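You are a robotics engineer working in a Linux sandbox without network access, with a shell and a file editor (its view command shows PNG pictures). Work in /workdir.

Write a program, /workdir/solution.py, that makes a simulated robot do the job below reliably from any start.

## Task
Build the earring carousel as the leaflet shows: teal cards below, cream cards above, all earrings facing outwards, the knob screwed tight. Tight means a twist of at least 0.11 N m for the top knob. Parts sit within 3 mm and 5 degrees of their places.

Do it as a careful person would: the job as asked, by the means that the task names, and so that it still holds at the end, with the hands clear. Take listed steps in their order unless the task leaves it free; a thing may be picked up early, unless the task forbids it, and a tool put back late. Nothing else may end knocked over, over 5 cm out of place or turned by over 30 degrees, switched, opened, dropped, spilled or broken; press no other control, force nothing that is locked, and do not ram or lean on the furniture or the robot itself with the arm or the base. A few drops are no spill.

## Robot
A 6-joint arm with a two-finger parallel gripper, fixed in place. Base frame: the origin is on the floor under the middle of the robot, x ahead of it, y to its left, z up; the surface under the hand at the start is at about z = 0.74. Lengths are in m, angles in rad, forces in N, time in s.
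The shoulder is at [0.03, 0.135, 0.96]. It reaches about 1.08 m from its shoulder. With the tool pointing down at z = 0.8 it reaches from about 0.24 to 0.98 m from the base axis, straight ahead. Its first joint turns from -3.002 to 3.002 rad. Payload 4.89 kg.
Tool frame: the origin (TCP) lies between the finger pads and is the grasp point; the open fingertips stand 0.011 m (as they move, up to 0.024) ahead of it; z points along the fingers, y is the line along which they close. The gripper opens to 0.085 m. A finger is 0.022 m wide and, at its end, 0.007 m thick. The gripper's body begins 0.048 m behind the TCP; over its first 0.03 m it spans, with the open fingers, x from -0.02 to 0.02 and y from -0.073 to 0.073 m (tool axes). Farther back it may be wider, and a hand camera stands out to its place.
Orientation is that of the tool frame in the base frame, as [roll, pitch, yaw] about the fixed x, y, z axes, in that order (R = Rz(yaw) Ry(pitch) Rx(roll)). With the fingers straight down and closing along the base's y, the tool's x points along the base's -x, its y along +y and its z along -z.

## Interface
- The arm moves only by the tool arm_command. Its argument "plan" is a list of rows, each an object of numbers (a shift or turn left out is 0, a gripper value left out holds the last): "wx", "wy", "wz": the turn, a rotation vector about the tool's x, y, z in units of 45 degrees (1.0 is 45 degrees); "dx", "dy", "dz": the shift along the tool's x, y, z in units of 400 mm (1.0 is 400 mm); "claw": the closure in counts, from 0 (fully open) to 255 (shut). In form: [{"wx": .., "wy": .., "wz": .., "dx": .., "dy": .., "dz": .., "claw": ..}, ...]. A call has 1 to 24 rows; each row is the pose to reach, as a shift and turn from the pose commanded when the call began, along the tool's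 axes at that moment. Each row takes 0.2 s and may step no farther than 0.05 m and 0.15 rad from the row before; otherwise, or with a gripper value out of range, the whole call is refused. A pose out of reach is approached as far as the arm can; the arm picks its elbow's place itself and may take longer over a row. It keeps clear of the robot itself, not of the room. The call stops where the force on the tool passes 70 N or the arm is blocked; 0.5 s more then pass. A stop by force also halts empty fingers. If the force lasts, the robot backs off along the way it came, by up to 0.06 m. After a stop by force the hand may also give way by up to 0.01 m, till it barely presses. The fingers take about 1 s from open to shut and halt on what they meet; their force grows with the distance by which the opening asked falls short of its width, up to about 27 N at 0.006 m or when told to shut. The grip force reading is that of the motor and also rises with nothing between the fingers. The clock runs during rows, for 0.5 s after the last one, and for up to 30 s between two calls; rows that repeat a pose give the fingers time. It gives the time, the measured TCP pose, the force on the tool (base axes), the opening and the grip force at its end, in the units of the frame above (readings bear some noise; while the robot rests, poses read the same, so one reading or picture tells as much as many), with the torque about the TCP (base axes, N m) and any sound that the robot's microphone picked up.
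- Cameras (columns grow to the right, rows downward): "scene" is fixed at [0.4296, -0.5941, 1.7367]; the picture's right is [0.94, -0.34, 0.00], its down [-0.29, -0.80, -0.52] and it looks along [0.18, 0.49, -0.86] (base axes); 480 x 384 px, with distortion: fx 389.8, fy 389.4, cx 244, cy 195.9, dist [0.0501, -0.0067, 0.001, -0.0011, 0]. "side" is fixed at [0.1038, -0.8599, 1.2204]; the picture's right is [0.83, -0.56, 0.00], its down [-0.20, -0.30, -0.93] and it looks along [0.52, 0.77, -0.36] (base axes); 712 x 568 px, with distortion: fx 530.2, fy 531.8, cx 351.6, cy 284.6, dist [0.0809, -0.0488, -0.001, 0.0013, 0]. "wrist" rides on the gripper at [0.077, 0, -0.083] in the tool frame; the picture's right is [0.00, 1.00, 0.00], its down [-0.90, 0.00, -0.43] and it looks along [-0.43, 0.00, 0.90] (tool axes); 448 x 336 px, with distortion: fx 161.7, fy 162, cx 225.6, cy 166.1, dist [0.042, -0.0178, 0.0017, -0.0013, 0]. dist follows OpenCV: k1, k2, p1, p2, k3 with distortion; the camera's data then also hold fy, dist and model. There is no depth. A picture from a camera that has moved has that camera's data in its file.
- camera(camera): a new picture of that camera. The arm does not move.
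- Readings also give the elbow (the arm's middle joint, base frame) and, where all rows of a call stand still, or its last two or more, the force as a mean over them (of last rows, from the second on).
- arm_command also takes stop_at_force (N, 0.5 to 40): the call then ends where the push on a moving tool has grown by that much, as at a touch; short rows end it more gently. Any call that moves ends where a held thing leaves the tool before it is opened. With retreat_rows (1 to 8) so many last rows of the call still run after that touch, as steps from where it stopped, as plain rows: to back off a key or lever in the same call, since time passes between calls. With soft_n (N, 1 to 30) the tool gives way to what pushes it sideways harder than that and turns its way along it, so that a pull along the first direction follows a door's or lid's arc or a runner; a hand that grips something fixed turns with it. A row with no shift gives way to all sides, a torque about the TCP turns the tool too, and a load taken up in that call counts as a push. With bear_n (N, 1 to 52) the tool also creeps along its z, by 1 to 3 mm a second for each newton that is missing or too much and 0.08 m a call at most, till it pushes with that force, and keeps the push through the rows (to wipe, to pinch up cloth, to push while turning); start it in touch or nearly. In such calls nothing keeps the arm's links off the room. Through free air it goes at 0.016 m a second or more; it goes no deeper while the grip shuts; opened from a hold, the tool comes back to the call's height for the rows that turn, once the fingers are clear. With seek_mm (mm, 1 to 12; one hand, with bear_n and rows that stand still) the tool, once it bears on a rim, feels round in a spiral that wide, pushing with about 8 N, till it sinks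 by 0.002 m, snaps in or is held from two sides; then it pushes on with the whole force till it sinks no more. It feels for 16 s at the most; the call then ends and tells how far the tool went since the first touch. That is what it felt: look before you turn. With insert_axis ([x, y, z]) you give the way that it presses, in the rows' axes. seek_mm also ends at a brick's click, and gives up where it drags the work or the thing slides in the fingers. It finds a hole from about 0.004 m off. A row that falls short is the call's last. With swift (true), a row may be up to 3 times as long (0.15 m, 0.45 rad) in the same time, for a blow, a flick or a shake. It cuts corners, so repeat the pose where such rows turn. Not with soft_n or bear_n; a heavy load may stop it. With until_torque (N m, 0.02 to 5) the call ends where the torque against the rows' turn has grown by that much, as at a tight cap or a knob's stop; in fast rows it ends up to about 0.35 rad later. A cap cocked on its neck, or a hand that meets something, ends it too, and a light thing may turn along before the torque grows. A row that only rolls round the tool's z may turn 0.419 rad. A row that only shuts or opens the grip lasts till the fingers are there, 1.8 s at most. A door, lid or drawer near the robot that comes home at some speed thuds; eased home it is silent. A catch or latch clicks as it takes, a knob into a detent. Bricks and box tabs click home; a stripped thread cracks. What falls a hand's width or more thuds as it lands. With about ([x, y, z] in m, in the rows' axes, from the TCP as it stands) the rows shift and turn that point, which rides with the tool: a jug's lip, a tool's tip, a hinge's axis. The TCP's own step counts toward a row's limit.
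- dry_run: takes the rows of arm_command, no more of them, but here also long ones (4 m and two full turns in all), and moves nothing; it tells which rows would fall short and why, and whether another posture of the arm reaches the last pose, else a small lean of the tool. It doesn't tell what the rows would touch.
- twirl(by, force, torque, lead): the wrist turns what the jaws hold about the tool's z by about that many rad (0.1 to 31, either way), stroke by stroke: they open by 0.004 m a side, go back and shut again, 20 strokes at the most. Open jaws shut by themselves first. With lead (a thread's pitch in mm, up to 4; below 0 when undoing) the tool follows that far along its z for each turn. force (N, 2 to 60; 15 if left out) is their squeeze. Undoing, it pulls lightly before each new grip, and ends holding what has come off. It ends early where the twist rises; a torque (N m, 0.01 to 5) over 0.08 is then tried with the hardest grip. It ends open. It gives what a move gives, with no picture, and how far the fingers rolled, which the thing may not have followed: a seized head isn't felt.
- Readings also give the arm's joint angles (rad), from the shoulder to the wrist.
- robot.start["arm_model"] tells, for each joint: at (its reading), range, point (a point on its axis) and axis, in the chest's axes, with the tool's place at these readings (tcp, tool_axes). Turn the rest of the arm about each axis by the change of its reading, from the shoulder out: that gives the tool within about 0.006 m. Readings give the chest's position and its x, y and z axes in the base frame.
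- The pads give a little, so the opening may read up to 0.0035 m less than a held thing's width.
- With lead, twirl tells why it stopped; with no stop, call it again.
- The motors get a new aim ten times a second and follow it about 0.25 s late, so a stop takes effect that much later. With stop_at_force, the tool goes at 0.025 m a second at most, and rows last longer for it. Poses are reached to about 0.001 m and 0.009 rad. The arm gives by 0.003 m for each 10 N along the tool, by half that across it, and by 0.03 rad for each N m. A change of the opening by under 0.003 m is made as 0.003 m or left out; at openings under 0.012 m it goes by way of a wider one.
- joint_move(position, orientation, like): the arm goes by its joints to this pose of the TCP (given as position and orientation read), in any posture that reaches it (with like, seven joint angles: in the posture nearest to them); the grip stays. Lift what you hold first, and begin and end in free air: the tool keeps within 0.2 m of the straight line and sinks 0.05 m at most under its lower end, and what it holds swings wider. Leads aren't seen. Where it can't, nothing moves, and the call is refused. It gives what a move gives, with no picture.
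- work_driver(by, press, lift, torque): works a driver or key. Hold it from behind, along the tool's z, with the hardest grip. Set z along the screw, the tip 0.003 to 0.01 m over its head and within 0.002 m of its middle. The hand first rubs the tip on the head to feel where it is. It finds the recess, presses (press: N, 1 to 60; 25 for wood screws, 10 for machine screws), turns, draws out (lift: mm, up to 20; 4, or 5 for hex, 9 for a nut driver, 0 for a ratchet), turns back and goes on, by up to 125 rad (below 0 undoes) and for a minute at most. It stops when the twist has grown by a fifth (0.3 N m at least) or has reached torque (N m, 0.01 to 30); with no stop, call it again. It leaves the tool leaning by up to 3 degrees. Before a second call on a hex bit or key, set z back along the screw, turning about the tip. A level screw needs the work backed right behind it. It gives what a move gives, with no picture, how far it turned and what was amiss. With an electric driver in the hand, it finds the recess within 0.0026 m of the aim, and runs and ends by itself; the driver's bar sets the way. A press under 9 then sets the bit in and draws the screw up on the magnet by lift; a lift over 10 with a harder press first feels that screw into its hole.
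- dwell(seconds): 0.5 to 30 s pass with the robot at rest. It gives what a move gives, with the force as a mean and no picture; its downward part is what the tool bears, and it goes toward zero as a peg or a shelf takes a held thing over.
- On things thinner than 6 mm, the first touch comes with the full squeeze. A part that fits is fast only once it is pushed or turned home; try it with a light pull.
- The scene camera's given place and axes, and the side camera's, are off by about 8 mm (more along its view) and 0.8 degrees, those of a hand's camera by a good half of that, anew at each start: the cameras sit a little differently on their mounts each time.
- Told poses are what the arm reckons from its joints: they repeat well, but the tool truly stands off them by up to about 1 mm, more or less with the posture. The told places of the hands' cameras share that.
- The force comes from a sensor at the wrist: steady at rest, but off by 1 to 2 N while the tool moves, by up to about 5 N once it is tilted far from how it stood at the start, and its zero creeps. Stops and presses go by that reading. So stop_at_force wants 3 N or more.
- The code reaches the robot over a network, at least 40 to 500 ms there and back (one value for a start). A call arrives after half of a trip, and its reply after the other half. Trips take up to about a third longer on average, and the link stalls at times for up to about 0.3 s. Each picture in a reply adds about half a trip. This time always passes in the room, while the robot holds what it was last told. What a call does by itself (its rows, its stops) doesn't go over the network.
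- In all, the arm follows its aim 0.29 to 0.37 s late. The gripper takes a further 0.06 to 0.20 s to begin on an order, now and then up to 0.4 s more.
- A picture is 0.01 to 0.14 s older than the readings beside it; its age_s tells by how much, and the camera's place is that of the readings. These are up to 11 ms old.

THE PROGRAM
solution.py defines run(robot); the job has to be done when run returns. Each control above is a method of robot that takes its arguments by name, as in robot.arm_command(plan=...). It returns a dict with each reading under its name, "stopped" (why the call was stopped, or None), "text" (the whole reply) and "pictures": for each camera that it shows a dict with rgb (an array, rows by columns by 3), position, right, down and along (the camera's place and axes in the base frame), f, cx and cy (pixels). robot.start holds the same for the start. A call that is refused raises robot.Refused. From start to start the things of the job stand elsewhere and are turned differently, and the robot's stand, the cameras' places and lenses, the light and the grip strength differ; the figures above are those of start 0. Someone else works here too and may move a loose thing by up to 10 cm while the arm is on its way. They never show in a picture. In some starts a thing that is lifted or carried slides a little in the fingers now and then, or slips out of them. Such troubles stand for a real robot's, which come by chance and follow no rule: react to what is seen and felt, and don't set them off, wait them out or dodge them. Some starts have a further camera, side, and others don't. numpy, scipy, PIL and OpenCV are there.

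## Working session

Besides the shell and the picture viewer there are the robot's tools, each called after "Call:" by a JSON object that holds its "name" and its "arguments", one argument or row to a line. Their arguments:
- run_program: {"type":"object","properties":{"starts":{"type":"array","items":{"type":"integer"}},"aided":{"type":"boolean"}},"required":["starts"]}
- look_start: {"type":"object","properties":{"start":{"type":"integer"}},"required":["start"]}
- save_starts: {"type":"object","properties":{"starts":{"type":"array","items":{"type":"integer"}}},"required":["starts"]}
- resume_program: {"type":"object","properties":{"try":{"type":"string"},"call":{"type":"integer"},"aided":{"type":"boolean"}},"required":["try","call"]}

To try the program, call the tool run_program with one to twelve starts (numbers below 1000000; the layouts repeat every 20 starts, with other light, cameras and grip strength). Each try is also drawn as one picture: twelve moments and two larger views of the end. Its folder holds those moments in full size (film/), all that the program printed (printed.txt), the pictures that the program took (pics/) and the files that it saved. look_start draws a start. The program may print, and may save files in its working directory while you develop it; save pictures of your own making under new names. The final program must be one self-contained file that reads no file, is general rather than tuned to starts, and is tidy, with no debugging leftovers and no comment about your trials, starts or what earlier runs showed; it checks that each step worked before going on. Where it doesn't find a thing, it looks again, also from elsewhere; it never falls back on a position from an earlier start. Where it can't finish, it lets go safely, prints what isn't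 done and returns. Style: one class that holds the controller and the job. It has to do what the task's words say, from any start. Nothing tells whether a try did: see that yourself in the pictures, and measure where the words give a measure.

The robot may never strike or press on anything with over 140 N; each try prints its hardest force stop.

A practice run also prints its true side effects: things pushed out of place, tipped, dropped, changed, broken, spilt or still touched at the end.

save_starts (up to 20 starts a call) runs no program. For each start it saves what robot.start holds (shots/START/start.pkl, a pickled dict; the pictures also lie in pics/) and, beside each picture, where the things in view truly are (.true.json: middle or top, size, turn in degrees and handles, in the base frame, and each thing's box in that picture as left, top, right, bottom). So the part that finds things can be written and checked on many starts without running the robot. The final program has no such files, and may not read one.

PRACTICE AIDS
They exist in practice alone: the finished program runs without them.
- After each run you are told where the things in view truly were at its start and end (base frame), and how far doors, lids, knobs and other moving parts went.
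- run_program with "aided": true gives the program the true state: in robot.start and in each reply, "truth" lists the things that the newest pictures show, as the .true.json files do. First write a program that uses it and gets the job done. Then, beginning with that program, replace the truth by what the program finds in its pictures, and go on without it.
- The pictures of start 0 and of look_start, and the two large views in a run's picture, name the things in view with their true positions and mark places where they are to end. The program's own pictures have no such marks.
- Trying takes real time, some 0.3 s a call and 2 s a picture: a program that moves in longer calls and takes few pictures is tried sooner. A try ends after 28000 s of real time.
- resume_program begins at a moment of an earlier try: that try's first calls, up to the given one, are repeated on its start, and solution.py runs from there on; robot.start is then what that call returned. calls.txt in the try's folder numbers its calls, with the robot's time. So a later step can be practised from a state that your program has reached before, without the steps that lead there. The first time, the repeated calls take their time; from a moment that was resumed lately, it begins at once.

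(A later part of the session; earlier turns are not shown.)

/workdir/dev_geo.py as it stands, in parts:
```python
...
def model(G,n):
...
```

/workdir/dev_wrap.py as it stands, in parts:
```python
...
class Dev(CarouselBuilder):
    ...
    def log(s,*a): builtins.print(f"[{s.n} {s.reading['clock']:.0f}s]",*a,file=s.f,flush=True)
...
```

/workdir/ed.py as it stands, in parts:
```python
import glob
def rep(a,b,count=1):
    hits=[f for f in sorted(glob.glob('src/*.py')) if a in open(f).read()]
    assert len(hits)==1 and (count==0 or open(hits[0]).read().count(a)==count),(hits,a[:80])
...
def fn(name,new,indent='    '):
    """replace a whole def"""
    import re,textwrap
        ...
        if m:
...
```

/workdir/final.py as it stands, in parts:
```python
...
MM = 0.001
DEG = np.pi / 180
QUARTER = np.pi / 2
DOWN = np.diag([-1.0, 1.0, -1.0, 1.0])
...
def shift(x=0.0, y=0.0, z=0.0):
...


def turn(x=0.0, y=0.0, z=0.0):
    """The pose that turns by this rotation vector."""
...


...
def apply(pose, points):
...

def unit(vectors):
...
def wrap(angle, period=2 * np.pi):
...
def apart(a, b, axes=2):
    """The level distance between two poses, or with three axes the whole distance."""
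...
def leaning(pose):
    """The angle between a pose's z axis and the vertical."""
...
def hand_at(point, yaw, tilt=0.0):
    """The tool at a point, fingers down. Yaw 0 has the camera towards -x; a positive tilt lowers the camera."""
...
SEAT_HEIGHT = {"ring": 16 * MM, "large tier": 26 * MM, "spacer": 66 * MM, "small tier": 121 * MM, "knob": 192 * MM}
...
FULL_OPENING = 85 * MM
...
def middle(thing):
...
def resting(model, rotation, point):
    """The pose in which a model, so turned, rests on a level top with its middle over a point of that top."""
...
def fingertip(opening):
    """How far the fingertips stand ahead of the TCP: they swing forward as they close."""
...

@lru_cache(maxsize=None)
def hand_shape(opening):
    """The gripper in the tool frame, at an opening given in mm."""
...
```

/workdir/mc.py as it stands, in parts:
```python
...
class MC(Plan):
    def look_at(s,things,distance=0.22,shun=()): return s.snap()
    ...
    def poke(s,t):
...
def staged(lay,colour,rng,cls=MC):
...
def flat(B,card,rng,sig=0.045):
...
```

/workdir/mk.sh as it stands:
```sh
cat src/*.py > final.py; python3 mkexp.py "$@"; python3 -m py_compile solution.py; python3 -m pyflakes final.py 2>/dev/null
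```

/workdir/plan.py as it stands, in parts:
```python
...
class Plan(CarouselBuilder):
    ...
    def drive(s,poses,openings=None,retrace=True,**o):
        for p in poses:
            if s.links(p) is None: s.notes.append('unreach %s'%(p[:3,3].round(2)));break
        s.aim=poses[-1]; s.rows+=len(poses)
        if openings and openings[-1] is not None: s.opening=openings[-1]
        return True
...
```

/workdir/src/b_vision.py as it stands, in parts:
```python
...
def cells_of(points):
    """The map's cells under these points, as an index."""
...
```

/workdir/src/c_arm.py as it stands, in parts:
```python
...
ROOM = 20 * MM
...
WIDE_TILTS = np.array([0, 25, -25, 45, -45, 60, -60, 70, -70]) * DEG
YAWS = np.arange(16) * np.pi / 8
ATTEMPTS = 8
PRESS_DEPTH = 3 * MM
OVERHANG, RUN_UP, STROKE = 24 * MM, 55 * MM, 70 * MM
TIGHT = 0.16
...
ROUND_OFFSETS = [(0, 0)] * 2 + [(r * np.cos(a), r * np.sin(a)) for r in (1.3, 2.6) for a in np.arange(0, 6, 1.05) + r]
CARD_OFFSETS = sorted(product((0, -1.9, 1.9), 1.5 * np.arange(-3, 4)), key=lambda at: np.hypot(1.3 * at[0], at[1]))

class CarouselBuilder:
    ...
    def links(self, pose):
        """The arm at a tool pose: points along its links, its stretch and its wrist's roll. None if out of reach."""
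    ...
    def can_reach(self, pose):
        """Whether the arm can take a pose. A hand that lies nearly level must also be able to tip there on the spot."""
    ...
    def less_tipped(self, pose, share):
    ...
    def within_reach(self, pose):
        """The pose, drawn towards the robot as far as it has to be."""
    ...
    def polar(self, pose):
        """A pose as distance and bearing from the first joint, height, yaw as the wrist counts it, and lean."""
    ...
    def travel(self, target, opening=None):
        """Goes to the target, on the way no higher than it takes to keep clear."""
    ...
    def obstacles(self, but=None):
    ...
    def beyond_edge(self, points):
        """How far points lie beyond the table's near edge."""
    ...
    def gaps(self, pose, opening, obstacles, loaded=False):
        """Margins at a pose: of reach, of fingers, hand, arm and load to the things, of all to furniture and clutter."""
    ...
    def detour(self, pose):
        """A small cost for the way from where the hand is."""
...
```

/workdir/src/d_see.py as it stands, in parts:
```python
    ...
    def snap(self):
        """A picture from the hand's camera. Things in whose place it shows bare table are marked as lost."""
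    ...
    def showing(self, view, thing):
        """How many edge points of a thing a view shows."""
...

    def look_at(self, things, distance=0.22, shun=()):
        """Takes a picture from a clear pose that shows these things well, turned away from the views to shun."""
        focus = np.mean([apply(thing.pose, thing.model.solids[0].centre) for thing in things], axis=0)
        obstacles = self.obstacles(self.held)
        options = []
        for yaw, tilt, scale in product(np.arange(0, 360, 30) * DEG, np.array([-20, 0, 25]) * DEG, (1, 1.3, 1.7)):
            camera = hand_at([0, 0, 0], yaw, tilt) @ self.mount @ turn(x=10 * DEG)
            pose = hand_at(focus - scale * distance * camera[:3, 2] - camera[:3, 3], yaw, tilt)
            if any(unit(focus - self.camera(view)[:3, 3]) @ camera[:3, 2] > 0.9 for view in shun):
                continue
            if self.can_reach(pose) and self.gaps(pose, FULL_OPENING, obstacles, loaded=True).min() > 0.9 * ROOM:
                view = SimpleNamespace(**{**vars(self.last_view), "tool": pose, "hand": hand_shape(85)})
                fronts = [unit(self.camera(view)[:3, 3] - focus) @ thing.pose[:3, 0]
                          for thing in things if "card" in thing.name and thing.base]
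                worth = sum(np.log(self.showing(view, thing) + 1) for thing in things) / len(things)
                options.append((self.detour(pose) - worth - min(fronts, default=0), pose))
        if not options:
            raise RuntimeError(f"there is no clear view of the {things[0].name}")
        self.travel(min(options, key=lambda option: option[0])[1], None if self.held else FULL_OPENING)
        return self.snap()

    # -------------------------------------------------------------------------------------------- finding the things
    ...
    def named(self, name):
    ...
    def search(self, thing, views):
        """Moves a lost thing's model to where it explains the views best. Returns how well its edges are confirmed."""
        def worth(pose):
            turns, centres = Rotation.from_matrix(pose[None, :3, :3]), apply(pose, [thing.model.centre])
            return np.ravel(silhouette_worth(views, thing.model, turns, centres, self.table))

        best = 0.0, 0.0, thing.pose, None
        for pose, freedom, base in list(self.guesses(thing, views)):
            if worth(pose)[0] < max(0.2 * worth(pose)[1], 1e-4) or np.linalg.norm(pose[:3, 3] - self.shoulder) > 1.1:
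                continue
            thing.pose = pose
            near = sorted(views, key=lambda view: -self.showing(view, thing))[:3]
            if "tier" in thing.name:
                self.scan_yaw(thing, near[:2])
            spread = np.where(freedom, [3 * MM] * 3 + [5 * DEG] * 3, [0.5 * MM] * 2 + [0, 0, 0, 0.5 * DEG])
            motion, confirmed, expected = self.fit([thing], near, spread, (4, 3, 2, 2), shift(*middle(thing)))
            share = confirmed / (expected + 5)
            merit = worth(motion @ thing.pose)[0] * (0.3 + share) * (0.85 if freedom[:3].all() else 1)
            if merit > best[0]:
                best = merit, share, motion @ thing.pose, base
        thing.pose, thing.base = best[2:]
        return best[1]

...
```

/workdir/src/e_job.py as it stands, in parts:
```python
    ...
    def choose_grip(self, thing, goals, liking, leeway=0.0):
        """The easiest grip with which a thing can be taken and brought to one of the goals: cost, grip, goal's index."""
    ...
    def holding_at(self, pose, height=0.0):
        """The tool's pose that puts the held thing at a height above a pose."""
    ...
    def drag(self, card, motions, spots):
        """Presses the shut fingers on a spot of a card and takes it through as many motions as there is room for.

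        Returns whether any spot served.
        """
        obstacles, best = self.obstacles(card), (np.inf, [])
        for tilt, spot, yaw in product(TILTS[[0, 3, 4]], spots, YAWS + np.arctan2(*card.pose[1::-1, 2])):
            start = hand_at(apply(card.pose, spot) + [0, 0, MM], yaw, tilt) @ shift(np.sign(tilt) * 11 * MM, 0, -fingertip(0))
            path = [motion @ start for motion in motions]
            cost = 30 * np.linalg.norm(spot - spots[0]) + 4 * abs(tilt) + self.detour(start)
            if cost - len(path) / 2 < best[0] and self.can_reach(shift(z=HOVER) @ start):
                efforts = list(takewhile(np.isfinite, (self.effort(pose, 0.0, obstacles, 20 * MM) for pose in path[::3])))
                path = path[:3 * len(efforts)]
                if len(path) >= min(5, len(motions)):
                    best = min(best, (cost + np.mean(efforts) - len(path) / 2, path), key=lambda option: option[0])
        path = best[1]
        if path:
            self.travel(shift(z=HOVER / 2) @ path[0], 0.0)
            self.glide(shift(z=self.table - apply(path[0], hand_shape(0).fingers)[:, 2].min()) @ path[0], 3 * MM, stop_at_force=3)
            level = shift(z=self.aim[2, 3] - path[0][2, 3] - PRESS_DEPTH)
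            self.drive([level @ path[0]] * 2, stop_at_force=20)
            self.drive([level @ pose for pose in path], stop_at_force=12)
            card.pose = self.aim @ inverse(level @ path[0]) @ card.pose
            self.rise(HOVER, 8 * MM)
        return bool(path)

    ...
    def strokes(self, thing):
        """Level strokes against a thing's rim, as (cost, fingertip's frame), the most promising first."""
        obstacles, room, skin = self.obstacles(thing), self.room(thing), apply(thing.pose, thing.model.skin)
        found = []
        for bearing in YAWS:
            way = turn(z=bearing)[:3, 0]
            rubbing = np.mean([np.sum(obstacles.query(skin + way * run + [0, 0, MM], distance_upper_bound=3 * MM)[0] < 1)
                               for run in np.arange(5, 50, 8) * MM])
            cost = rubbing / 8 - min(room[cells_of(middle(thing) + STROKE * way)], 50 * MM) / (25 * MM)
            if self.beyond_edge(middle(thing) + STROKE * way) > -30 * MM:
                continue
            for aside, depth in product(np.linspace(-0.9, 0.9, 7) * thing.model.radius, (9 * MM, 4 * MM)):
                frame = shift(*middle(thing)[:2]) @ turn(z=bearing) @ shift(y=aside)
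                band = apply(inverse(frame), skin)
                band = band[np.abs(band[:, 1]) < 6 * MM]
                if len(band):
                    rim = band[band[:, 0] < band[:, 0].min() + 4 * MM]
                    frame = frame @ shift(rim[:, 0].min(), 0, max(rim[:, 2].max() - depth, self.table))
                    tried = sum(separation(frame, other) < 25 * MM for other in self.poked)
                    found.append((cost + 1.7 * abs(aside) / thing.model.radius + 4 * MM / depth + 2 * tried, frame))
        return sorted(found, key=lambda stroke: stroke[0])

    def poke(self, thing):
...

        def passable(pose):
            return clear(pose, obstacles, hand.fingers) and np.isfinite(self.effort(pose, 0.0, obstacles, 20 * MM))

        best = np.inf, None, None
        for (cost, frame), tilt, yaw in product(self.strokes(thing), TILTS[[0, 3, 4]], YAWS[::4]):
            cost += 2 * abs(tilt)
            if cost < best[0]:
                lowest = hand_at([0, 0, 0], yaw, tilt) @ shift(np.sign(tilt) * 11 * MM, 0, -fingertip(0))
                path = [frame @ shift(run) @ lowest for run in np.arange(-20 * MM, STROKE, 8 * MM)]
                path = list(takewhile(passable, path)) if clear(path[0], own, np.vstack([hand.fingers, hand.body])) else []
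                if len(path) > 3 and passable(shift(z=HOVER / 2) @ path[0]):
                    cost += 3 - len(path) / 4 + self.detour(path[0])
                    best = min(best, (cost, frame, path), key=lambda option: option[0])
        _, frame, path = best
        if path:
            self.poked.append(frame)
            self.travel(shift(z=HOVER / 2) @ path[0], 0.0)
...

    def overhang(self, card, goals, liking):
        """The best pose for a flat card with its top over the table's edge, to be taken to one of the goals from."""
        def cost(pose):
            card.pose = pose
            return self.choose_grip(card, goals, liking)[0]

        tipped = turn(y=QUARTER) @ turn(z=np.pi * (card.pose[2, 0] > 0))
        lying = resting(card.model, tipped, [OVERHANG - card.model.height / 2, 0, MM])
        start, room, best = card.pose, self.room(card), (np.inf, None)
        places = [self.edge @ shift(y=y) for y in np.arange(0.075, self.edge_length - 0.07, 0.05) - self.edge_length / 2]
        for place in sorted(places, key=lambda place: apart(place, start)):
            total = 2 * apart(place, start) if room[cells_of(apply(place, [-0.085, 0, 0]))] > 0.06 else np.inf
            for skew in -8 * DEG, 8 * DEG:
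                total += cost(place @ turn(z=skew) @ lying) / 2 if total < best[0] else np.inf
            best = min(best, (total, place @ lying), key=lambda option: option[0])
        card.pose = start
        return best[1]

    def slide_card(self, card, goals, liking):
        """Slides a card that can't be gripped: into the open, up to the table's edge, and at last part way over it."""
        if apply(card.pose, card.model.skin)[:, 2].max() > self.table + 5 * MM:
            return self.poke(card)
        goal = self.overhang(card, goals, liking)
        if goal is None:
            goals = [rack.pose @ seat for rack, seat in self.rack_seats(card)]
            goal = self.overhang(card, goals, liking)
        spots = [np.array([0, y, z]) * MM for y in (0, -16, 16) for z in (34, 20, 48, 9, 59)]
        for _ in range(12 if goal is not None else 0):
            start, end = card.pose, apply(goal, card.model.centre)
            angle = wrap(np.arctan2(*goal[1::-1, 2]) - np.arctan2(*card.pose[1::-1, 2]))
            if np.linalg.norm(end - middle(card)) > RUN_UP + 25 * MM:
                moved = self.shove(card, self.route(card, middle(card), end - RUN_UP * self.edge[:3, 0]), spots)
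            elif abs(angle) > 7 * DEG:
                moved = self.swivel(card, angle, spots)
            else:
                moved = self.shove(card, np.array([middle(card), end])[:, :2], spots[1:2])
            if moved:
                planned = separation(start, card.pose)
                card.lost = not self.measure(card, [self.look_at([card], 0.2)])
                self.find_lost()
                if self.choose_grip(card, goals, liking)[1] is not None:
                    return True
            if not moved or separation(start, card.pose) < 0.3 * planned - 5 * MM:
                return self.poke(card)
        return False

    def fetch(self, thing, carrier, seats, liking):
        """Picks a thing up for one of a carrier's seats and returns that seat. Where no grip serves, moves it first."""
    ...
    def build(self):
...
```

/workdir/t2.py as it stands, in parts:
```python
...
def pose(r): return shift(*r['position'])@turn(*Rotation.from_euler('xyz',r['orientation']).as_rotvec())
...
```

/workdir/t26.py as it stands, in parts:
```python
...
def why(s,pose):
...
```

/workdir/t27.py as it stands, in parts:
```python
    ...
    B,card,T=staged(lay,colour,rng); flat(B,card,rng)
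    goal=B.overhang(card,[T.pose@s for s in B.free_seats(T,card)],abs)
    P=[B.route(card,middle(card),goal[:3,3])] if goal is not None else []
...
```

View /workdir/v/a.png

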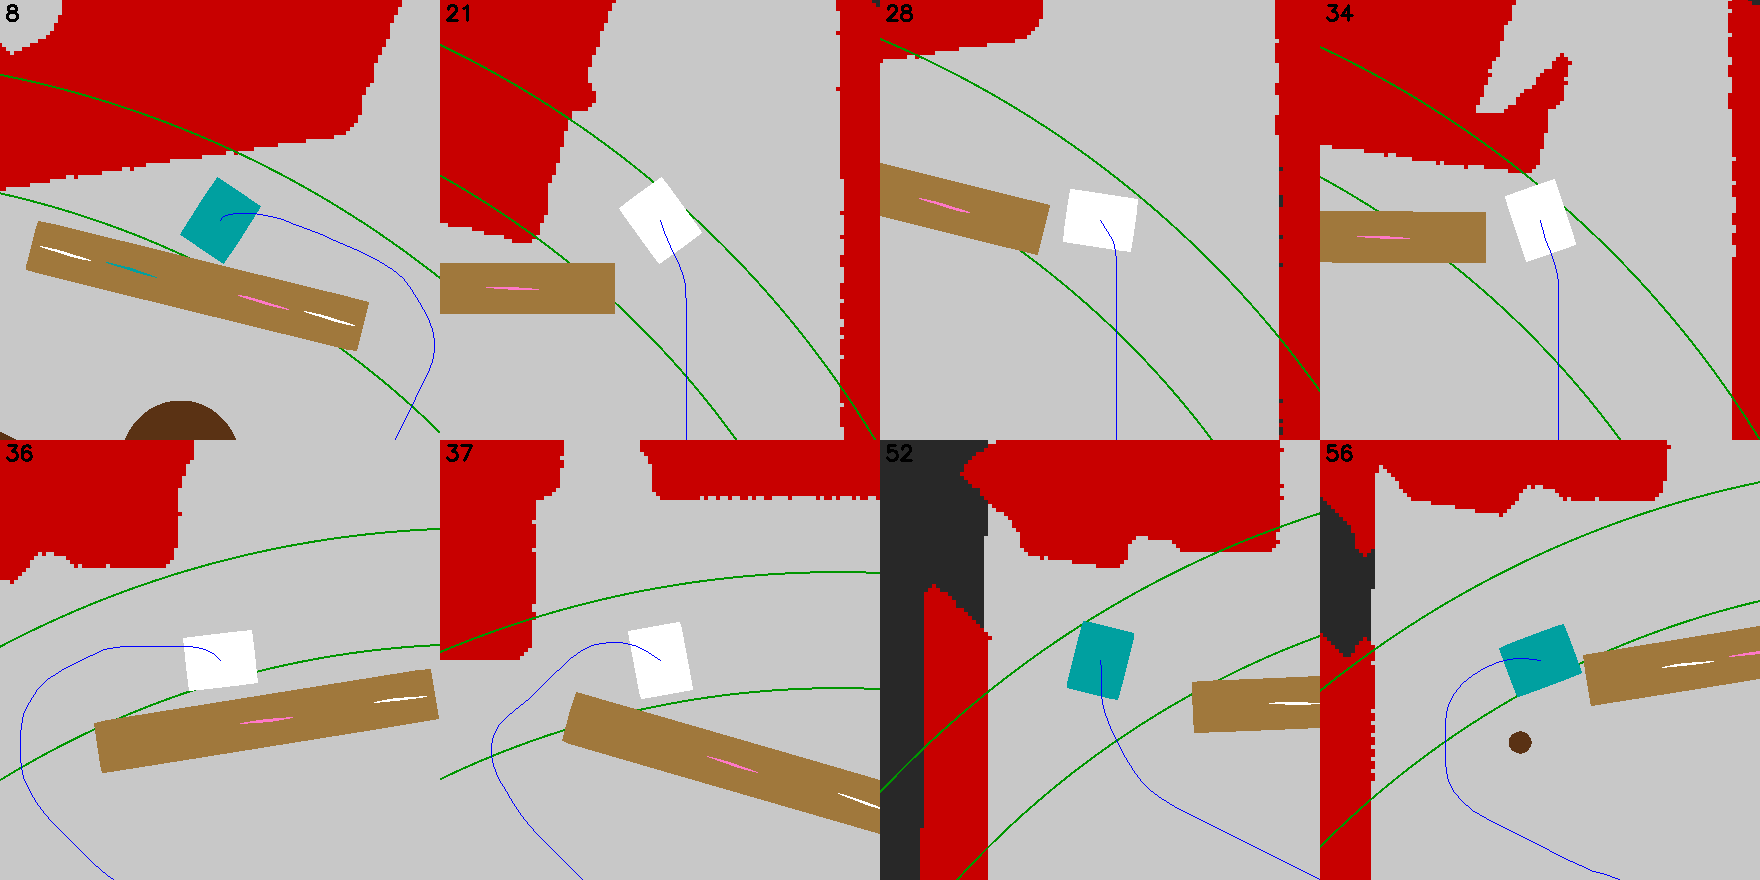

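View /workdir/start0/pics/000_side.png

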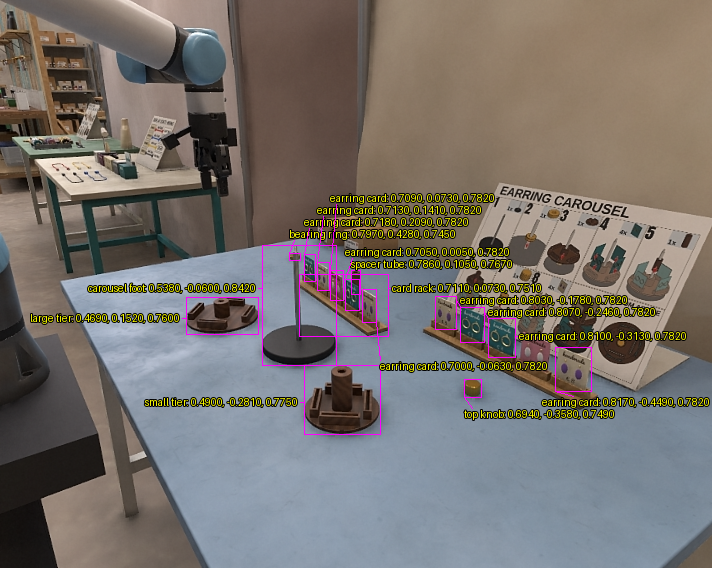

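```bash
cd /workdir; cat > t28.py <<'E'
exec(open('t26.py').read().split("for lay in map")[0])
for seed in map(int,sys.argv[1:]):
    rng=np.random.default_rng(seed); lay=seed%20; colour=['teal','cream'][seed//20%2]
    B,card,T=staged(lay,colour,rng); flat(B,card,rng); obs=B.obstacles(card)
    print(seed,B.shoulder,np.linalg.norm(middle(card)[:2]-B.shoulder[:2]))
    for tilt in np.array([30,-30,45,-45,55])*DEG:
        row=[]
        for yaw in YAWS:
            P=hand_at(middle(card)+[0,0,MM], yaw, tilt) @ shift(np.sign(tilt) * 11 * MM, 0, -fingertip(0))
            w=why(B,P)
            if not w: gp=B.gaps(P,0.0,obs); w='g%d:%.0f'%(gp.argmin(),gp.min()*1e3) if gp.min()<0.004 else 'OK%.2f'%B.links(P).span
            row.append(w)
        print(round(tilt/DEG),row)
E
python3 t28.py 28 56 36 8
```

```text
28 [0.06 0.   0.96] 0.9867065471083786
30 ['g5:-3', 'S', 'S', 'S', 'S', 'S', 'S', 'S', 'S', 'S', 'S', 'S', 'g5:-3', 'g5:-3', 'g5:-3', 'g5:-3']
-30 ['S', 'S', 'S', 'S', 'g5:-3', 'g5:-3', 'r', 'g5:-3', 'g5:-3', 'S', 'S', 'S', 'S', 'S', 'S', 'S']
45 ['g5:-8', 'g5:-8', 'S', 'S', 'S', 'S', 'S', 'S', 'S', 'S', 'S', 'S', 'g5:-8', 'g5:-8', 'g5:-8', 'g5:-8']
-45 ['S', 'S', 'S', 'S', 'g5:-8', 'g5:-8', 'r', 'g5:-8', 'g5:-8', 'g5:-8', 'S', 'S', 'S', 'S', 'S', 'S']
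55 ['g5:-19', 'g5:-19', 'S', 'S', 'S', 'S', 'S', 'S', 'S', 'S', 'S', 'S', 'g5:-19', 'g5:-19', 'g5:-19', 'g5:-19']
56 [0.06 0.   0.96] 0.9342679419965156
30 ['g5:-3', 'g5:-3', 'g5:-3', 'g5:-3', 'g5:-3', 'S', 'S', 'S', 'S', 'S', 'S', 'S', 'S', 'S', 'g5:-3', 'g5:-3']
-30 ['S', 'S', 'S', 'S', 'S', 'S', 'g5:-3', 'g5:-3', 'g5:-3', 'r', 'g5:-3', 'g5:-3', 'g5:-3', 'S', 'S', 'S']
45 ['g5:-8', 'g5:-8', 'g5:-8', 'g5:-8', 'g5:-8', 'S', 'S', 'S', 'S', 'S', 'S', 'S', 'S', 'S', 'g6:-34', 'g5:-8']
-45 ['S', 'S', 'S', 'S', 'S', 'S', 'g6:-34', 'g5:-8', 'g5:-8', 'r', 'g5:-8', 'g5:-8', 'g5:-8', 'S', 'S', 'S']
55 ['g5:-19', 'g5:-19', 'g5:-19', 'g5:-19', 'g5:-19', 'S', 'S', 'S', 'S', 'S', 'S', 'S', 'S', 'S', 'g6:-58', 'g5:-19']
36 [0.06 0.   0.96] 0.9343590204430626
30 ['g5:-3', 'g5:-3', 'g3:-5', 'g5:-3', 'g5:-3', 'S', 'S', 'S', 'S', 'S', 'S', 'S', 'S', 'S', 'g5:-3', 'g5:-3']
-30 ['S', 'S', 'S', 'S', 'S', 'S', 'g5:-3', 'g5:-3', 'r', 'g5:-3', 'g3:-5', 'g5:-3', 'g5:-3', 'S', 'S', 'S']
45 ['g5:-8', 'g3:-28', 'g3:-48', 'g3:-46', 'g3:-27', 'S', 'S', 'S', 'S', 'S', 'S', 'S', 'S', 'S', 'g5:-8', 'g5:-8']
-45 ['S', 'S', 'S', 'S', 'S', 'S', 'g5:-8', 'g5:-8', 'r', 'r', 'g3:-48', 'g3:-46', 'g3:-27', 'S', 'S', 'S']
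55 ['g5:-19', 'g3:-43', 'g3:-48', 'g3:-48', 'g3:-48', 'S', 'S', 'S', 'S', 'S', 'S', 'S', 'S', 'S', 'g5:-19', 'g5:-19']
8 [0.06 0.   0.96] 0.9614776407838729
30 ['g5:-3', 'g5:-3', 'S', 'S', 'S', 'S', 'S', 'S', 'S', 'S', 'S', 'S', 'g6:-8', 'g5:-3', 'g5:-3', 'g5:-3']
-30 ['S', 'S', 'S', 'S', 'g6:-8', 'g5:-3', 'r', 'r', 'g5:-3', 'g5:-3', 'S', 'S', 'S', 'S', 'S', 'S']
45 ['g5:-8', 'g5:-8', 'S', 'S', 'S', 'S', 'S', 'S', 'S', 'S', 'S', 'S', 'g6:-18', 'g5:-8', 'g5:-8', 'g5:-8']
-45 ['S', 'S', 'S', 'S', 'g6:-18', 'g5:-8', 'r', 'r', 'g5:-8', 'g5:-8', 'S', 'S', 'S', 'S', 'S', 'S']
55 ['g3:-31', 'g5:-19', 'S', 'S', 'S', 'S', 'S', 'S', 'S', 'S', 'S', 'S', 'g6:-22', 'g5:-19', 'g3:-42', 'g5:-19']
```

```bash
cd /workdir; cat > e.py <<'E'
exec(open('ed.py').read())
rep('''@lru_cache(maxsize=None)
def hand_shape''','''def pointing_at(point, yaw, tilt):
    """The shut hand with the lowest edge of its fingertips at a point."""
    return hand_at(point, yaw, tilt) @ shift(-np.sign(tilt) * 11 * MM, 0, -fingertip(0))


@lru_cache(maxsize=None)
def hand_shape''')
rep('''hand_at(apply(card.pose, spot) + [0, 0, MM], yaw, tilt) @ shift(np.sign(tilt) * 11 * MM, 0, -fingertip(0))''','''pointing_at(apply(card.pose, spot) + [0, 0, MM], yaw, tilt)''')
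rep('''                lowest = hand_at([0, 0, 0], yaw, tilt) @ shift(np.sign(tilt) * 11 * MM, 0, -fingertip(0))
                path = [frame @ shift(run) @ lowest for run in np.arange(-20 * MM, STROKE, 8 * MM)]''','''                path = [frame @ pointing_at([run, 0, 0], yaw, tilt) for run in np.arange(-20 * MM, STROKE, 8 * MM)]''')
rep('TILTS[[0, 3, 4]]','PUSH_TILTS',2)
rep('''YAWS = np.arange(16)''','''PUSH_TILTS = np.array([0, 20, -20, 42, -42]) * DEG
YAWS = np.arange(16)''')
fn('overhang','''def overhang(self, card, goals, liking):
    """The best pose for a flat card with its top over the table's edge, to be taken to one of the goals from."""
    def cost(pose):
        card.pose = pose
        return self.choose_grip(card, goals, liking)[0]

    tipped = turn(y=QUARTER) @ turn(z=np.pi * (card.pose[2, 0] > 0))
    lying = resting(card.model, tipped, [0, 0, MM])
    start, room, best = card.pose, self.room(card), (np.inf, None)
    places = [self.edge @ shift(-FOOTHOLD, y) for y in np.arange(-0.475, 0.48, 0.025) * self.edge_length]
    places = [place for place in places if room[cells_of(apply(place, [-0.075, 0, 0]))] > 0.06]
    for skew, place in product(np.array([0, 15, -15]) * DEG, sorted(places, key=lambda place: apart(place, start))):
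        total = 2 * apart(place, start) + 6 * abs(skew)
        for error in -7 * DEG, 7 * DEG:
            total += cost(place @ turn(z=skew + error) @ lying) / 2 if total < best[0] else np.inf
        best = min(best, (total, place @ turn(z=skew) @ lying), key=lambda option: option[0])
    card.pose = start
    return best[1]
''')
rep('''OVERHANG, RUN_UP, STROKE = 24 * MM,''','''FOOTHOLD, RUN_UP, STROKE = 10 * MM,''')
rep('''.max() > self.table + 5 * MM:
            return self.poke(card)''','''.max() > self.table + 7 * MM:
            return self.poke(card)''')
E
python3 e.py; (timeout 560 python3 mc.py "[7,27,47,67,8,21,28]" > p_a.txt 2>&1 &) ; timeout 560 python3 mc.py "[34,36,37,52,56,0,3,20]" > p_b.txt 2>&1; sleep 30; cat p_a.txt p_b.txt | sort -n
```

```text
0 ok teal r 0.71 [ 710. -296.] [-101.   17.] t 18 D253 D210 D15 D45 te90
3 ok teal r 0.89 [909. 262.] [150.  10.] t 42 D246 D281 D282 D275 D67 D12 D48 te90
7 ok teal r 0.97 [1000. -249.] [90. 34.] t 36 D240 D278 D283 D281 D167 D17 D39 te90
8 ok teal r 0.96 [ 925. -420.] [ 66. -23.] t 13 D201 D278 D203 D20 D35 te90
20 ok cream r 0.75 [807. -81.] [ 2. 96.] t 51 D282 D207 D282 D276 D277 D108 D17 D41 cr90
21 ok cream r 1.01 [ 813. -666.] [ 68. -80.] t 14 D279 D250 D20 D35 cr90
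27 ok cream r 0.77 [ 757. -319.] [-103.   10.] t 35 D281 D277 D282 D144 D8 D47 cr90
28 ok cream r 0.99 [ 828. -620.] [  1. -90.] t 14 D280 D165 D14 D46 cr90
34 ok cream r 1.00 [ 819. -658.] [ 17. -89.] t 13 D281 D208 D7 D53 cr90
36 ok cream r 0.93 [958. 260.] [ 71. -21.] t 37 D227 D275 D282 D276 D186 D17 D42 cr90
37 ok cream r 0.96 [1002.  177.] [85.  7.] t 40 D205 D283 D278 D279 D187 D18 D39 cr90
47 ok teal r 0.93 [ 914. -369.] [  4. -85.] t 24 D280 D282 D267 D277 D43 D20 D40 te90
52 ok teal r 0.99 [894. 533.] [ 45. 127.] t 32 D262 D283 D265 D258 D146 D18 D39 te90
56 ok teal r 0.93 [890. 429.] [14. 81.] t 30 D178 D283 D282 D278 D43 D12 D49 te90
67 ok cream r 0.88 [ 765. -526.] [ 55. -59.] t 25 D262 D283 D278 D75 D4 D57 cr90
```

```bash
cd /workdir; cat > e.py <<'E'
exec(open('ed.py').read())
rep('''CARD_OFFSETS = sorted(product((0, -1.9, 1.9), 1.5 * np.arange(-3, 4)), key=lambda at: np.hypot(1.3 * at[0], at[1]))''',
'''CARD_OFFSETS = sorted(product((0, -1.9, 1.9), 1.5 * np.arange(-5, 6)), key=lambda at: 2.7 * abs(at[0]) + abs(at[1]))[:25]''')
rep('''            cost = rubbing / 8 - min(room[cells_of(middle(thing) + STROKE * way)], 50 * MM) / (25 * MM)
            if self.beyond_edge(middle(thing) + STROKE * way) > -30 * MM:
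                continue''','''            end = middle(thing) + STROKE * way
            cost = rubbing / 8 - min(room[cells_of(end)], 50 * MM) / (25 * MM)
            cost += 20 * max(np.linalg.norm((end - self.shoulder)[:2]) - 0.85, 0)
            if self.beyond_edge(end) > -30 * MM:
                continue''')
fn('look_at','''def look_at(self, things, distance=0.22, shun=()):
    """Takes a picture from a clear pose that shows these things well, if it can from other sides than the views to shun."""
    focus = np.mean([apply(thing.pose, thing.model.solids[0].centre) for thing in things], axis=0)
    obstacles = self.obstacles(self.held)
    best = np.inf, None
    for scale, yaw, tilt in product((1, 1.3, 1.7, 2.4), np.arange(0, 360, 30) * DEG, np.array([-20, 0, 25]) * DEG):
        camera = hand_at([0, 0, 0], yaw, tilt) @ self.mount @ turn(x=10 * DEG)
        pose = hand_at(focus - scale * distance * camera[:3, 2] - camera[:3, 3], yaw, tilt)
        stale = any(unit(focus - self.camera(view)[:3, 3]) @ camera[:3, 2] > 0.9 for view in shun)
        cost = 100 * (stale + (scale > 2))
        if cost < best[0] + 50 and self.can_reach(pose) and self.gaps(pose, FULL_OPENING, obstacles, True).min() > 0.9 * ROOM:
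            view = SimpleNamespace(**{**vars(self.last_view), "tool": pose, "hand": hand_shape(85)})
            fronts = [unit(self.camera(view)[:3, 3] - focus) @ thing.pose[:3, 0]
                      for thing in things if "card" in thing.name and thing.base]
            worth = np.mean([np.log(self.showing(view, thing) + 1) for thing in things]) + min(fronts, default=0)
            best = min(best, (cost + self.detour(pose) - worth, pose), key=lambda option: option[0])
    if best[1] is None:
        raise RuntimeError(f"there is no clear view of the {things[0].name}")
    self.travel(best[1], None if self.held else FULL_OPENING)
    return self.snap()
''')
rep('''            if "tier" in thing.name:
                # With its hub towards the robot, the hand has room to right a tier in a second go.
''','''            if "tier" in thing.name:
                # Set down on its rim, a tier settles upright. Failing that, it is turned with its hub towards the robot.
                choices += [[yaw @ turn(y=rest * DEG) @ turn(z=roll) for yaw in yaws] for rest in (20, 35)]
''')
E
python3 e.py
cat > t29.py <<'E'
exec(open('mc.py').read().split("if __name__=='__main__' and sys.argv[0]=='mc.py'")[0])
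class T(MC):
    def set_down(s,pose):
        s.notes.append(f'->lean{leaning(pose)/DEG:.0f}/h{leaning(s.holding_at(pose)@DOWN)/DEG:.0f}'); t=s.held; super().set_down(pose)
        if leaning(pose)<40*DEG: t.pose=resting(t.model,np.eye(4),[*middle(t)[:2],s.table])
for seed in eval(sys.argv[1]):
    rng=np.random.default_rng(seed); B=T(seed%20); foot=B.named('foot')
    for n in ['ring','large tier','spacer']:
        t=B.named(n); t.pose=foot.pose@shift(z=SEAT_HEIGHT[n])@turn(z=0.3); t.base=foot
    L=B.named('large tier')
    for c,seat in zip([t for t in B.things if t.name=='teal card'],L.model.seats): c.pose=L.pose@seat; c.base=L; c.done=True
    t=B.named('small tier'); room=B.room(t); p0=t.pose[:2,3].copy()
    while 1:
        p=p0+rng.random()*(foot.pose[:2,3]-p0)+rng.normal(0,.06,2); pose=resting(t.model,turn(z=rng.uniform(0,7))@turn(y=126*DEG)@turn(z=0),[*p,B.table])
        if room[cells_of(apply(pose,t.model.skin))].min()>2*MM: t.pose=pose; break
    hub=np.arctan2(*t.pose[1::-1,2])-np.arctan2(p[1],p[0]); t0=time.time()
    try: B.fetch(t,foot,[shift(z=0.121)@turn(z=y) for y in YAWS[::4]],abs); ok='ok'
    except RuntimeError as e: ok='FAIL'
    print(seed,ok,(p*1e3).round(),'hub',round(wrap(hub)/DEG),'t',round(time.time()-t0),' '.join(B.notes)[:200],flush=True)
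E
(timeout 560 python3 t29.py "range(0,30,2)" > p_a.txt 2>&1 &) ; timeout 560 python3 t29.py "range(1,30,2)" > p_b.txt 2>&1; sleep 30; cat p_a.txt p_b.txt | sort -n
```

```text
0 ok [ 440. -198.] hub 25 t 1 sm25 ->lean35/h66 MOVE1 sm0
1 ok [ 611. -352.] hub -166 t 1 sm25 ->lean35/h66 MOVE1 sm0
2 ok [ 655. -345.] hub 65 t 1 sm45 ->lean20/h61 MOVE1 sm0
3 ok [ 344. -157.] hub -102 t 2 sm60 ->lean0/h66 MOVE1 sm0
4 ok [ 570. -301.] hub 98 t 4 MOVE0 MOVE0 P[-68.  -0.] MOVE0 MOVE0 P[-68.   0.] sm45 ->lean20/h61 MOVE1 sm0
5 ok [ 640. -313.] hub 44 t 1 sm45 ->lean20/h61 MOVE1 sm0
6 ok [ 553. -415.] hub -8 t 1 sm45 ->lean20/h61 MOVE1 sm0
7 ok [ 243. -528.] hub 35 t 1 sm45 ->lean20/h61 MOVE1 sm0
8 ok [ 591. -396.] hub -10 t 1 sm25 ->lean35/h66 MOVE1 sm0
9 ok [ 561. -353.] hub 58 t 1 sm45 ->lean20/h61 MOVE1 sm0
10 ok [599.  18.] hub 134 t 2 MOVE0 MOVE0 P[-26.02 -62.82] sm45 ->lean20/h61 MOVE1 sm0
11 ok [ 579. -188.] hub 29 t 1 sm25 ->lean35/h66 MOVE1 sm0
12 ok [ 545. -141.] hub 86 t 2 MOVE0 MOVE0 P[-62.82 -26.02] sm45 ->lean20/h61 MOVE1 sm0
13 ok [456. -87.] hub 116 t 3 sm45 unreach [0.45 0.02 1.23] unreach [0.43 0.02 0.9 ] ->lean20/h61 MOVE1 sm0
14 ok [ 577. -392.] hub 19 t 1 sm45 ->lean20/h61 MOVE1 sm0
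15 ok [ 660. -224.] hub 37 t 1 MOVE0 sm25 ->lean35/h66 MOVE1 sm0
16 ok [ 678. -208.] hub -66 t 1 sm60 ->lean0/h66 MOVE1 sm0
17 ok [ 630. -296.] hub -40 t 1 sm45 ->lean20/h61 MOVE1 sm0
18 ok [ 520. -325.] hub 65 t 2 MOVE0 MOVE0 P[  0. -68.] sm25 ->lean35/h66 MOVE1 sm0
19 ok [ 479. -354.] hub -108 t 1 sm60 ->lean0/h66 MOVE1 sm0
20 ok [ 480. -245.] hub 63 t 1 sm25 ->lean35/h66 MOVE1 sm0
21 ok [ 633. -346.] hub 64 t 1 sm25 ->lean35/h66 MOVE1 sm0
22 ok [ 608. -374.] hub -66 t 1 sm60 ->lean0/h66 MOVE1 sm0
23 ok [451. -15.] hub 89 t 1 sm45 ->lean20/h61 MOVE1 sm0
24 ok [ 576. -401.] hub -122 t 1 sm60 ->lean0/h66 MOVE1 sm0
25 ok [ 633. -291.] hub 172 t 1 sm45 ->lean20/h61 MOVE1 sm0
26 ok [ 420. -214.] hub -47 t 1 sm60 ->lean0/h66 MOVE1 sm0
27 ok [ 225. -561.] hub 141 t 1 sm45 ->lean20/h61 MOVE1 sm0
28 ok [ 740. -371.] hub 48 t 1 sm25 ->lean35/h66 MOVE1 sm0
29 ok [ 615. -236.] hub 127 t 1 sm25 ->lean35/h66 MOVE1 sm0
```

```bash
cd /workdir; cat > t30.py <<'E'
exec(open('t26.py').read().split("for lay in map")[0])
def drive(s,poses,openings=None,retrace=True,**o):
    if any(s.links(p) is None for p in poses):
        print('path',s.held and s.held.name)
        for p in poses: print('  ',p[:3,3],p[:3,2],s.polar(p)[3:],why(s,p))
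    s.aim=poses[-1]
    if openings and openings[-1] is not None: s.opening=openings[-1]
    return True
Plan.drive=drive
B=Plan(17); B.build()
sys.argv=['x','[13]']; exec(open('t29.py').read().split('\n',1)[1])
E
python3 t30.py | cut -c1-120 | awk 'NR%2==1 || /path/' | head -90
```

```text
path teal card
   [ 0.75 -0.22  0.87] [-0.01 -0.64 -0.77] [ 1.55 -0.    0.7 ] 
   [ 0.75 -0.22  0.94] [-0.02 -0.64 -0.77] [1.54 0.   0.7 ] 
   [ 0.74 -0.22  1.01] [-0.02 -0.64 -0.77] [ 1.54 -0.    0.7 ] 
   [ 0.74 -0.22  1.08] [-0.02 -0.64 -0.77] [1.54 0.   0.7 ] 
   [ 0.73 -0.22  1.15] [-0.03 -0.64 -0.77] [1.53 0.   0.7 ] 
   [ 0.73 -0.21  1.22] [-0.03 -0.64 -0.77] [1.52 0.   0.7 ] 
   [ 0.71 -0.17  1.23] [-0.16 -0.62 -0.77] [1.32 0.   0.7 ] h
   [ 0.72 -0.12  1.24] [-0.31 -0.57 -0.77] [ 1.07 -0.    0.7 ] h
   [ 0.74 -0.06  1.24] [-0.43 -0.47 -0.77] [ 0.83 -0.    0.7 ] S
   [ 0.73 -0.    1.23] [-0.54 -0.35 -0.77] [ 0.58 -0.    0.7 ] S
   [0.72 0.01 1.17] [-0.56 -0.32 -0.77] [0.52 0.   0.7 ] S
   [0.72 0.01 1.13] [-0.56 -0.32 -0.77] [ 0.51 -0.    0.7 ] S
   [0.72 0.01 1.1 ] [-0.56 -0.31 -0.77] [ 0.5 -0.   0.7] S
   [0.57 0.01 1.08] [-0.57 -0.31 -0.77] [0.5 0.  0.7] 
   [0.64 0.01 1.05] [-0.57 -0.3  -0.77] [0.49 0.   0.7 ] 
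   [0.69 0.02 1.02] [-0.57 -0.3  -0.77] [0.48 0.   0.7 ] 
   [0.71 0.02 0.95] [-0.58 -0.28 -0.77] [0.46 0.   0.7 ] 
   [0.71 0.02 0.89] [-0.58 -0.27 -0.77] [0.43 0.   0.7 ] 
   [0.66 0.04 0.88] [-0.63 -0.13 -0.77] [ 0.2 -0.   0.7] 
   [0.61 0.   0.88] [-0.64  0.01 -0.77] [-0.01  0.    0.7 ] 
   [ 0.61 -0.04  0.88] [-0.64  0.02 -0.77] [-0.02  0.    0.7 ] 
The carousel is built.
path None
   [0.87 0.17 0.91] [-0.   0.6 -0.8] [ 1.58 -0.   -0.65] 
   [0.8  0.14 0.91] [-0.02  0.42 -0.91] [ 1.62 -0.   -0.43] 
   [0.73 0.11 0.91] [-0.02  0.19 -0.98] [ 1.66 -0.   -0.19] 
   [0.66 0.08 0.91] [ 0.01 -0.05 -1.  ] [ 1.7  -0.    0.06] 
   [0.58 0.05 0.91] [ 0.05 -0.29 -0.96] [ 1.74 -0.    0.3 ] 
   [0.51 0.03 0.91] [ 0.11 -0.5  -0.86] [ 1.79 -0.    0.54] 
   [0.47 0.02 0.96] [ 0.14 -0.6  -0.79] [ 1.81 -0.    0.66] 
   [0.46 0.02 1.04] [ 0.15 -0.61 -0.78] [ 1.81 -0.    0.67] 
   [0.52 0.03 1.12] [ 0.15 -0.61 -0.78] [ 1.81 -0.    0.68] 
   [0.58 0.03 1.18] [ 0.15 -0.62 -0.77] [ 1.81 -0.    0.69] 
   [0.65 0.03 1.23] [ 0.16 -0.63 -0.76] [ 1.82 -0.    0.7 ] 
   [0.72 0.04 1.23] [ 0.16 -0.63 -0.76] [ 1.82 -0.    0.71] 
   [0.74 0.04 1.23] [ 0.16 -0.63 -0.76] [ 1.82 -0.    0.71] 
   [0.45 0.02 1.23] [ 0.16 -0.64 -0.76] [ 1.82 -0.    0.71] h
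   [0.43 0.02 1.2 ] [ 0.18 -0.68 -0.71] [ 1.83 -0.    0.78] h
   [0.43 0.02 1.11] [ 0.18 -0.68 -0.71] [ 1.83 -0.    0.79] h
   [0.43 0.02 1.02] [ 0.18 -0.68 -0.71] [ 1.83 -0.    0.79] h
   [0.43 0.02 0.94] [ 0.18 -0.68 -0.71] [ 1.83 -0.    0.79] h
   [0.43 0.02 0.88] [ 0.18 -0.68 -0.71] [ 1.83 -0.    0.79] h
path None
   [0.43 0.02 0.93] [ 0.18 -0.68 -0.71] [ 1.83 -0.    0.79] h
   [0.43 0.02 1.02] [ 0.18 -0.68 -0.71] [ 1.83 -0.    0.79] h
   [0.43 0.02 1.11] [ 0.18 -0.68 -0.71] [ 1.83 -0.    0.79] h
   [0.43 0.02 1.19] [ 0.18 -0.68 -0.71] [ 1.83 -0.    0.79] h
   [0.43 0.01 1.24] [ 0.18 -0.68 -0.71] [ 1.83 -0.    0.79] h
   [0.73 0.01 1.24] [ 0.18 -0.68 -0.71] [1.83 0.   0.79] 
   [0.71 0.01 1.24] [ 0.18 -0.68 -0.71] [ 1.83 -0.    0.79] 
   [0.68 0.01 1.24] [ 0.18 -0.68 -0.71] [ 1.83 -0.    0.79] 
   [ 0.6  -0.    1.24] [ 0.18 -0.68 -0.71] [ 1.83 -0.    0.79] 
   [ 0.52 -0.01  1.22] [ 0.18 -0.68 -0.71] [1.83 0.   0.79] 
   [ 0.49 -0.01  1.14] [ 0.18 -0.68 -0.71] [1.83 0.   0.79] 
   [ 0.46 -0.01  1.06] [ 0.18 -0.68 -0.71] [ 1.83 -0.    0.79] 
   [ 0.44 -0.01  0.97] [ 0.18 -0.68 -0.71] [ 1.83 -0.    0.79] 
   [ 0.44 -0.02  0.89] [ 0.18 -0.68 -0.71] [1.83 0.   0.79] 
   [ 0.44 -0.04  0.82] [ 0.18 -0.68 -0.71] [ 1.83 -0.    0.79] 
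   [ 0.44 -0.04  0.8 ] [ 0.18 -0.68 -0.71] [ 1.83 -0.    0.79] 
```

```bash
cd /workdir; cat > e.py <<'E'
exec(open('ed.py').read())
fn('within_reach','''def within_reach(self, pose):
    """The pose, drawn towards the middle of the arm's reach or stood more upright as far as it has to be."""
    if self.links(pose):
        return pose
    way = unit(np.r_[pose[:2, 3] - self.shoulder[:2], 0]) * np.sign(0.6 - np.hypot(*pose[:2, 3]))
    for k in range(1, 75):
        for option in shift(*4 * MM * k * way) @ pose, self.less_tipped(pose, max(1 - k / 50, 0)):
            if self.links(option):
                return option
    return pose
''')
E
python3 e.py
python3 - <<'E'
s=open('plan.py').read()
s=s.replace("        s.aim=poses[-1]; s.rows","""        if s.held and len(poses)>5:
            h=max(p[2,3] for p in poses)-max(poses[0][2,3],poses[-1][2,3]); j=max(apart(a,b,3) for a,b in zip(poses,poses[1:]))
            if h>0.05 or j>0.05: s.notes.append('^%.0f/%.0f'%(h*1e3,j*1e3))
        s.aim=poses[-1]; s.rows""")
open('plan.py','w').write(s)
E
(python3 plan.py 0 1 2 3 4 5 6 7 8 9 > p_a.txt 2>&1 &) ; python3 plan.py 10 11 12 13 14 15 16 17 18 19 > p_b.txt 2>&1; sleep 20; cat p_a.txt p_b.txt; python3 t29.py [13]
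```

```text
0 rows 1523 t 18 ri48 la40 te40 ^79/34 te40 ^72/34 te40 ^67/33 te40 sp40 sm0 kn0 cr30 cr30 cr30 cr15
1 rows 1460 t 21 ri40 la40 te40 te40 te40 te40 ^74/33 sp40 sm0 kn0 MOVEC0 cr15 cr30 cr30 cr30
2 rows 1467 t 24 ri48 la48 te40 ^79/34 te40 ^57/32 te40 te40 sp40 sm0 kn0 MOVEC0 cr30 cr30 cr30 cr30
3 rows 1445 t 23 ri48 la48 te40 te40 ^53/22 te40 te40 sp40 sm0 kn0 cr30 cr30 cr30 cr30 ^60/34
4 rows 1543 t 20 ri40 la48 te40 te40 ^71/34 te40 te40 sp40 sm0 kn15 MOVE1 kn0 cr30 cr30 cr30 cr30
5 rows 1507 t 21 ri40 la48 te40 te40 te40 ^67/33 te40 sp40 sm0 kn0 cr30 cr30 cr30 cr30
6 rows 1439 t 21 ri40 ^136/34 la40 te30 te40 ^51/24 te40 ^51/33 te40 sp40 sm0 kn0 cr30 cr30 ^67/34 cr30 cr30
7 rows 1509 t 22 ri48 la48 te40 te40 te40 te40 ^72/34 sp40 sm0 kn30 MOVE1 kn0 cr30 cr30 cr30 cr30
8 rows 1545 t 22 ri48 la48 te40 te0 MOVEC1 te40 te40 te40 ^52/31 sp40 sm0 kn0 cr30 cr30 cr30 cr30
9 rows 1514 t 23 ri40 la48 te40 te40 ^60/34 te40 ^51/63 te40 sp40 sm0 kn15 MOVE1 kn0 cr30 cr30 cr30 cr30
10 rows 1479 t 16 ri40 la48 te40 te40 te40 te40 ^77/32 sp40 sm0 kn0 cr30 cr30 cr30 cr30
11 rows 1556 t 20 ri40 la40 te40 te40 te40 te40 ^70/34 sp40 sm0 kn0 cr30 cr15 cr30 cr30
12 rows 1495 t 24 ri48 la48 te40 te40 te40 te30 ^50/32 sp40 sm0 kn0 cr30 cr30 cr30 cr40
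13 rows 1471 t 21 ri48 la48 MOVEC0 te30 ^58/33 MOVEC0 te48 te40 te40 sp40 sm0 kn0 cr30 cr30 cr30 cr30
14 rows 1535 t 19 ri48 la40 te30 te30 te40 te40 sp40 sm0 kn48 MOVE1 kn0 cr30 cr30 cr30 cr30
15 rows 1494 t 20 ri48 la48 te40 te40 te40 te40 sp40 sm0 kn0 cr30 cr30 cr40 cr30
16 rows 1451 t 19 ri48 la48 te40 te40 te30 te40 ^71/33 sp40 sm0 kn0 cr40 cr30 cr30 cr30
17 rows 1481 t 20 ri48 la48 te40 te40 te40 ^69/34 te40 sp40 sm0 kn0 cr30 cr30 cr30 cr30
18 rows 1503 t 23 ri48 la48 MOVEC0 te30 te40 ^72/33 MOVEC0 te40 ^71/33 te40 sp40 sm0 kn0 MOVEC0 cr15 cr30 cr30 cr30
19 rows 1481 t 23 ri40 la40 te40 te30 ^58/33 te40 te40 sp40 sm0 kn0 cr30 cr15 cr30 cr30
13 ok [456. -87.] hub 116 t 1 sm45 ->lean20/h61 MOVE1 sm0
```

```bash
cd /workdir; cat mkexp.py; cat ls.sh; sh mk.sh "dict(steps=1,limit=110)" 033_start1:48:9
```

```text
# usage: mk.sh "dict(drops={'card':1},steps=2)" run:view:skip[:s]   (":s" = from scratch, not resumed)
import sys,pickle,zlib,base64,numpy as np
exp=eval(sys.argv[1]) if len(sys.argv)>1 else {}
states=[]
for a in sys.argv[2:]:
    p=a.split(':'); L=pickle.load(open(f'runs/{p[0]}/log.pkl','rb')); V=L['views']
    n=int(p[0].split('start')[1])
    st0=pickle.load(open(f'shots/{n if n<20 else n%20}/start.pkl','rb'))
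    scratch=len(p)>3
    k=int(p[1]) if p[1] else next(k for k,v in enumerate(V) if v['tag'] in('pick','grasp'))
    e={a:b for a,b in V[k].items() if a not in('pic','truth')}
    e['start']={'pictures':{'wrist':st0['pictures']['wrist']},'arm_model':st0['arm_model'],'chest position':st0['chest position']}
    e['maps']=tuple(m if m.dtype==bool else m.astype(np.float16).astype(np.float32) for m in L['maps']); e['resume']=not scratch
    e['at']=st0['position'] if scratch else e['tool'][:3,3]; e['skip']=int(p[2]) if p[2] else e['step']
    print(a,'view',k,'call',e['n'],'skip',e['skip']); states.append(e)
exp['states']=states
open('solution.py','w').write(open('final.py').read()+'\nimport pickle,zlib,base64\nEXP=pickle.loads(zlib.decompress(base64.b64decode(%r)))\n'%base64.b64encode(zlib.compress(pickle.dumps(exp)))+open('dev_wrap.py').read())
# usage: ls.sh run  - story of a run
sed 's/  */ /g' runs/$1/log.txt | grep -E "${2:-STEP|INJECT|PRINT|LOCATED|PICK|let go|DRAG|POKE|LOST|Error|real}" | cut -c1-${3:-135}
033_start1:48:9 view 48 call 160 skip 9
```

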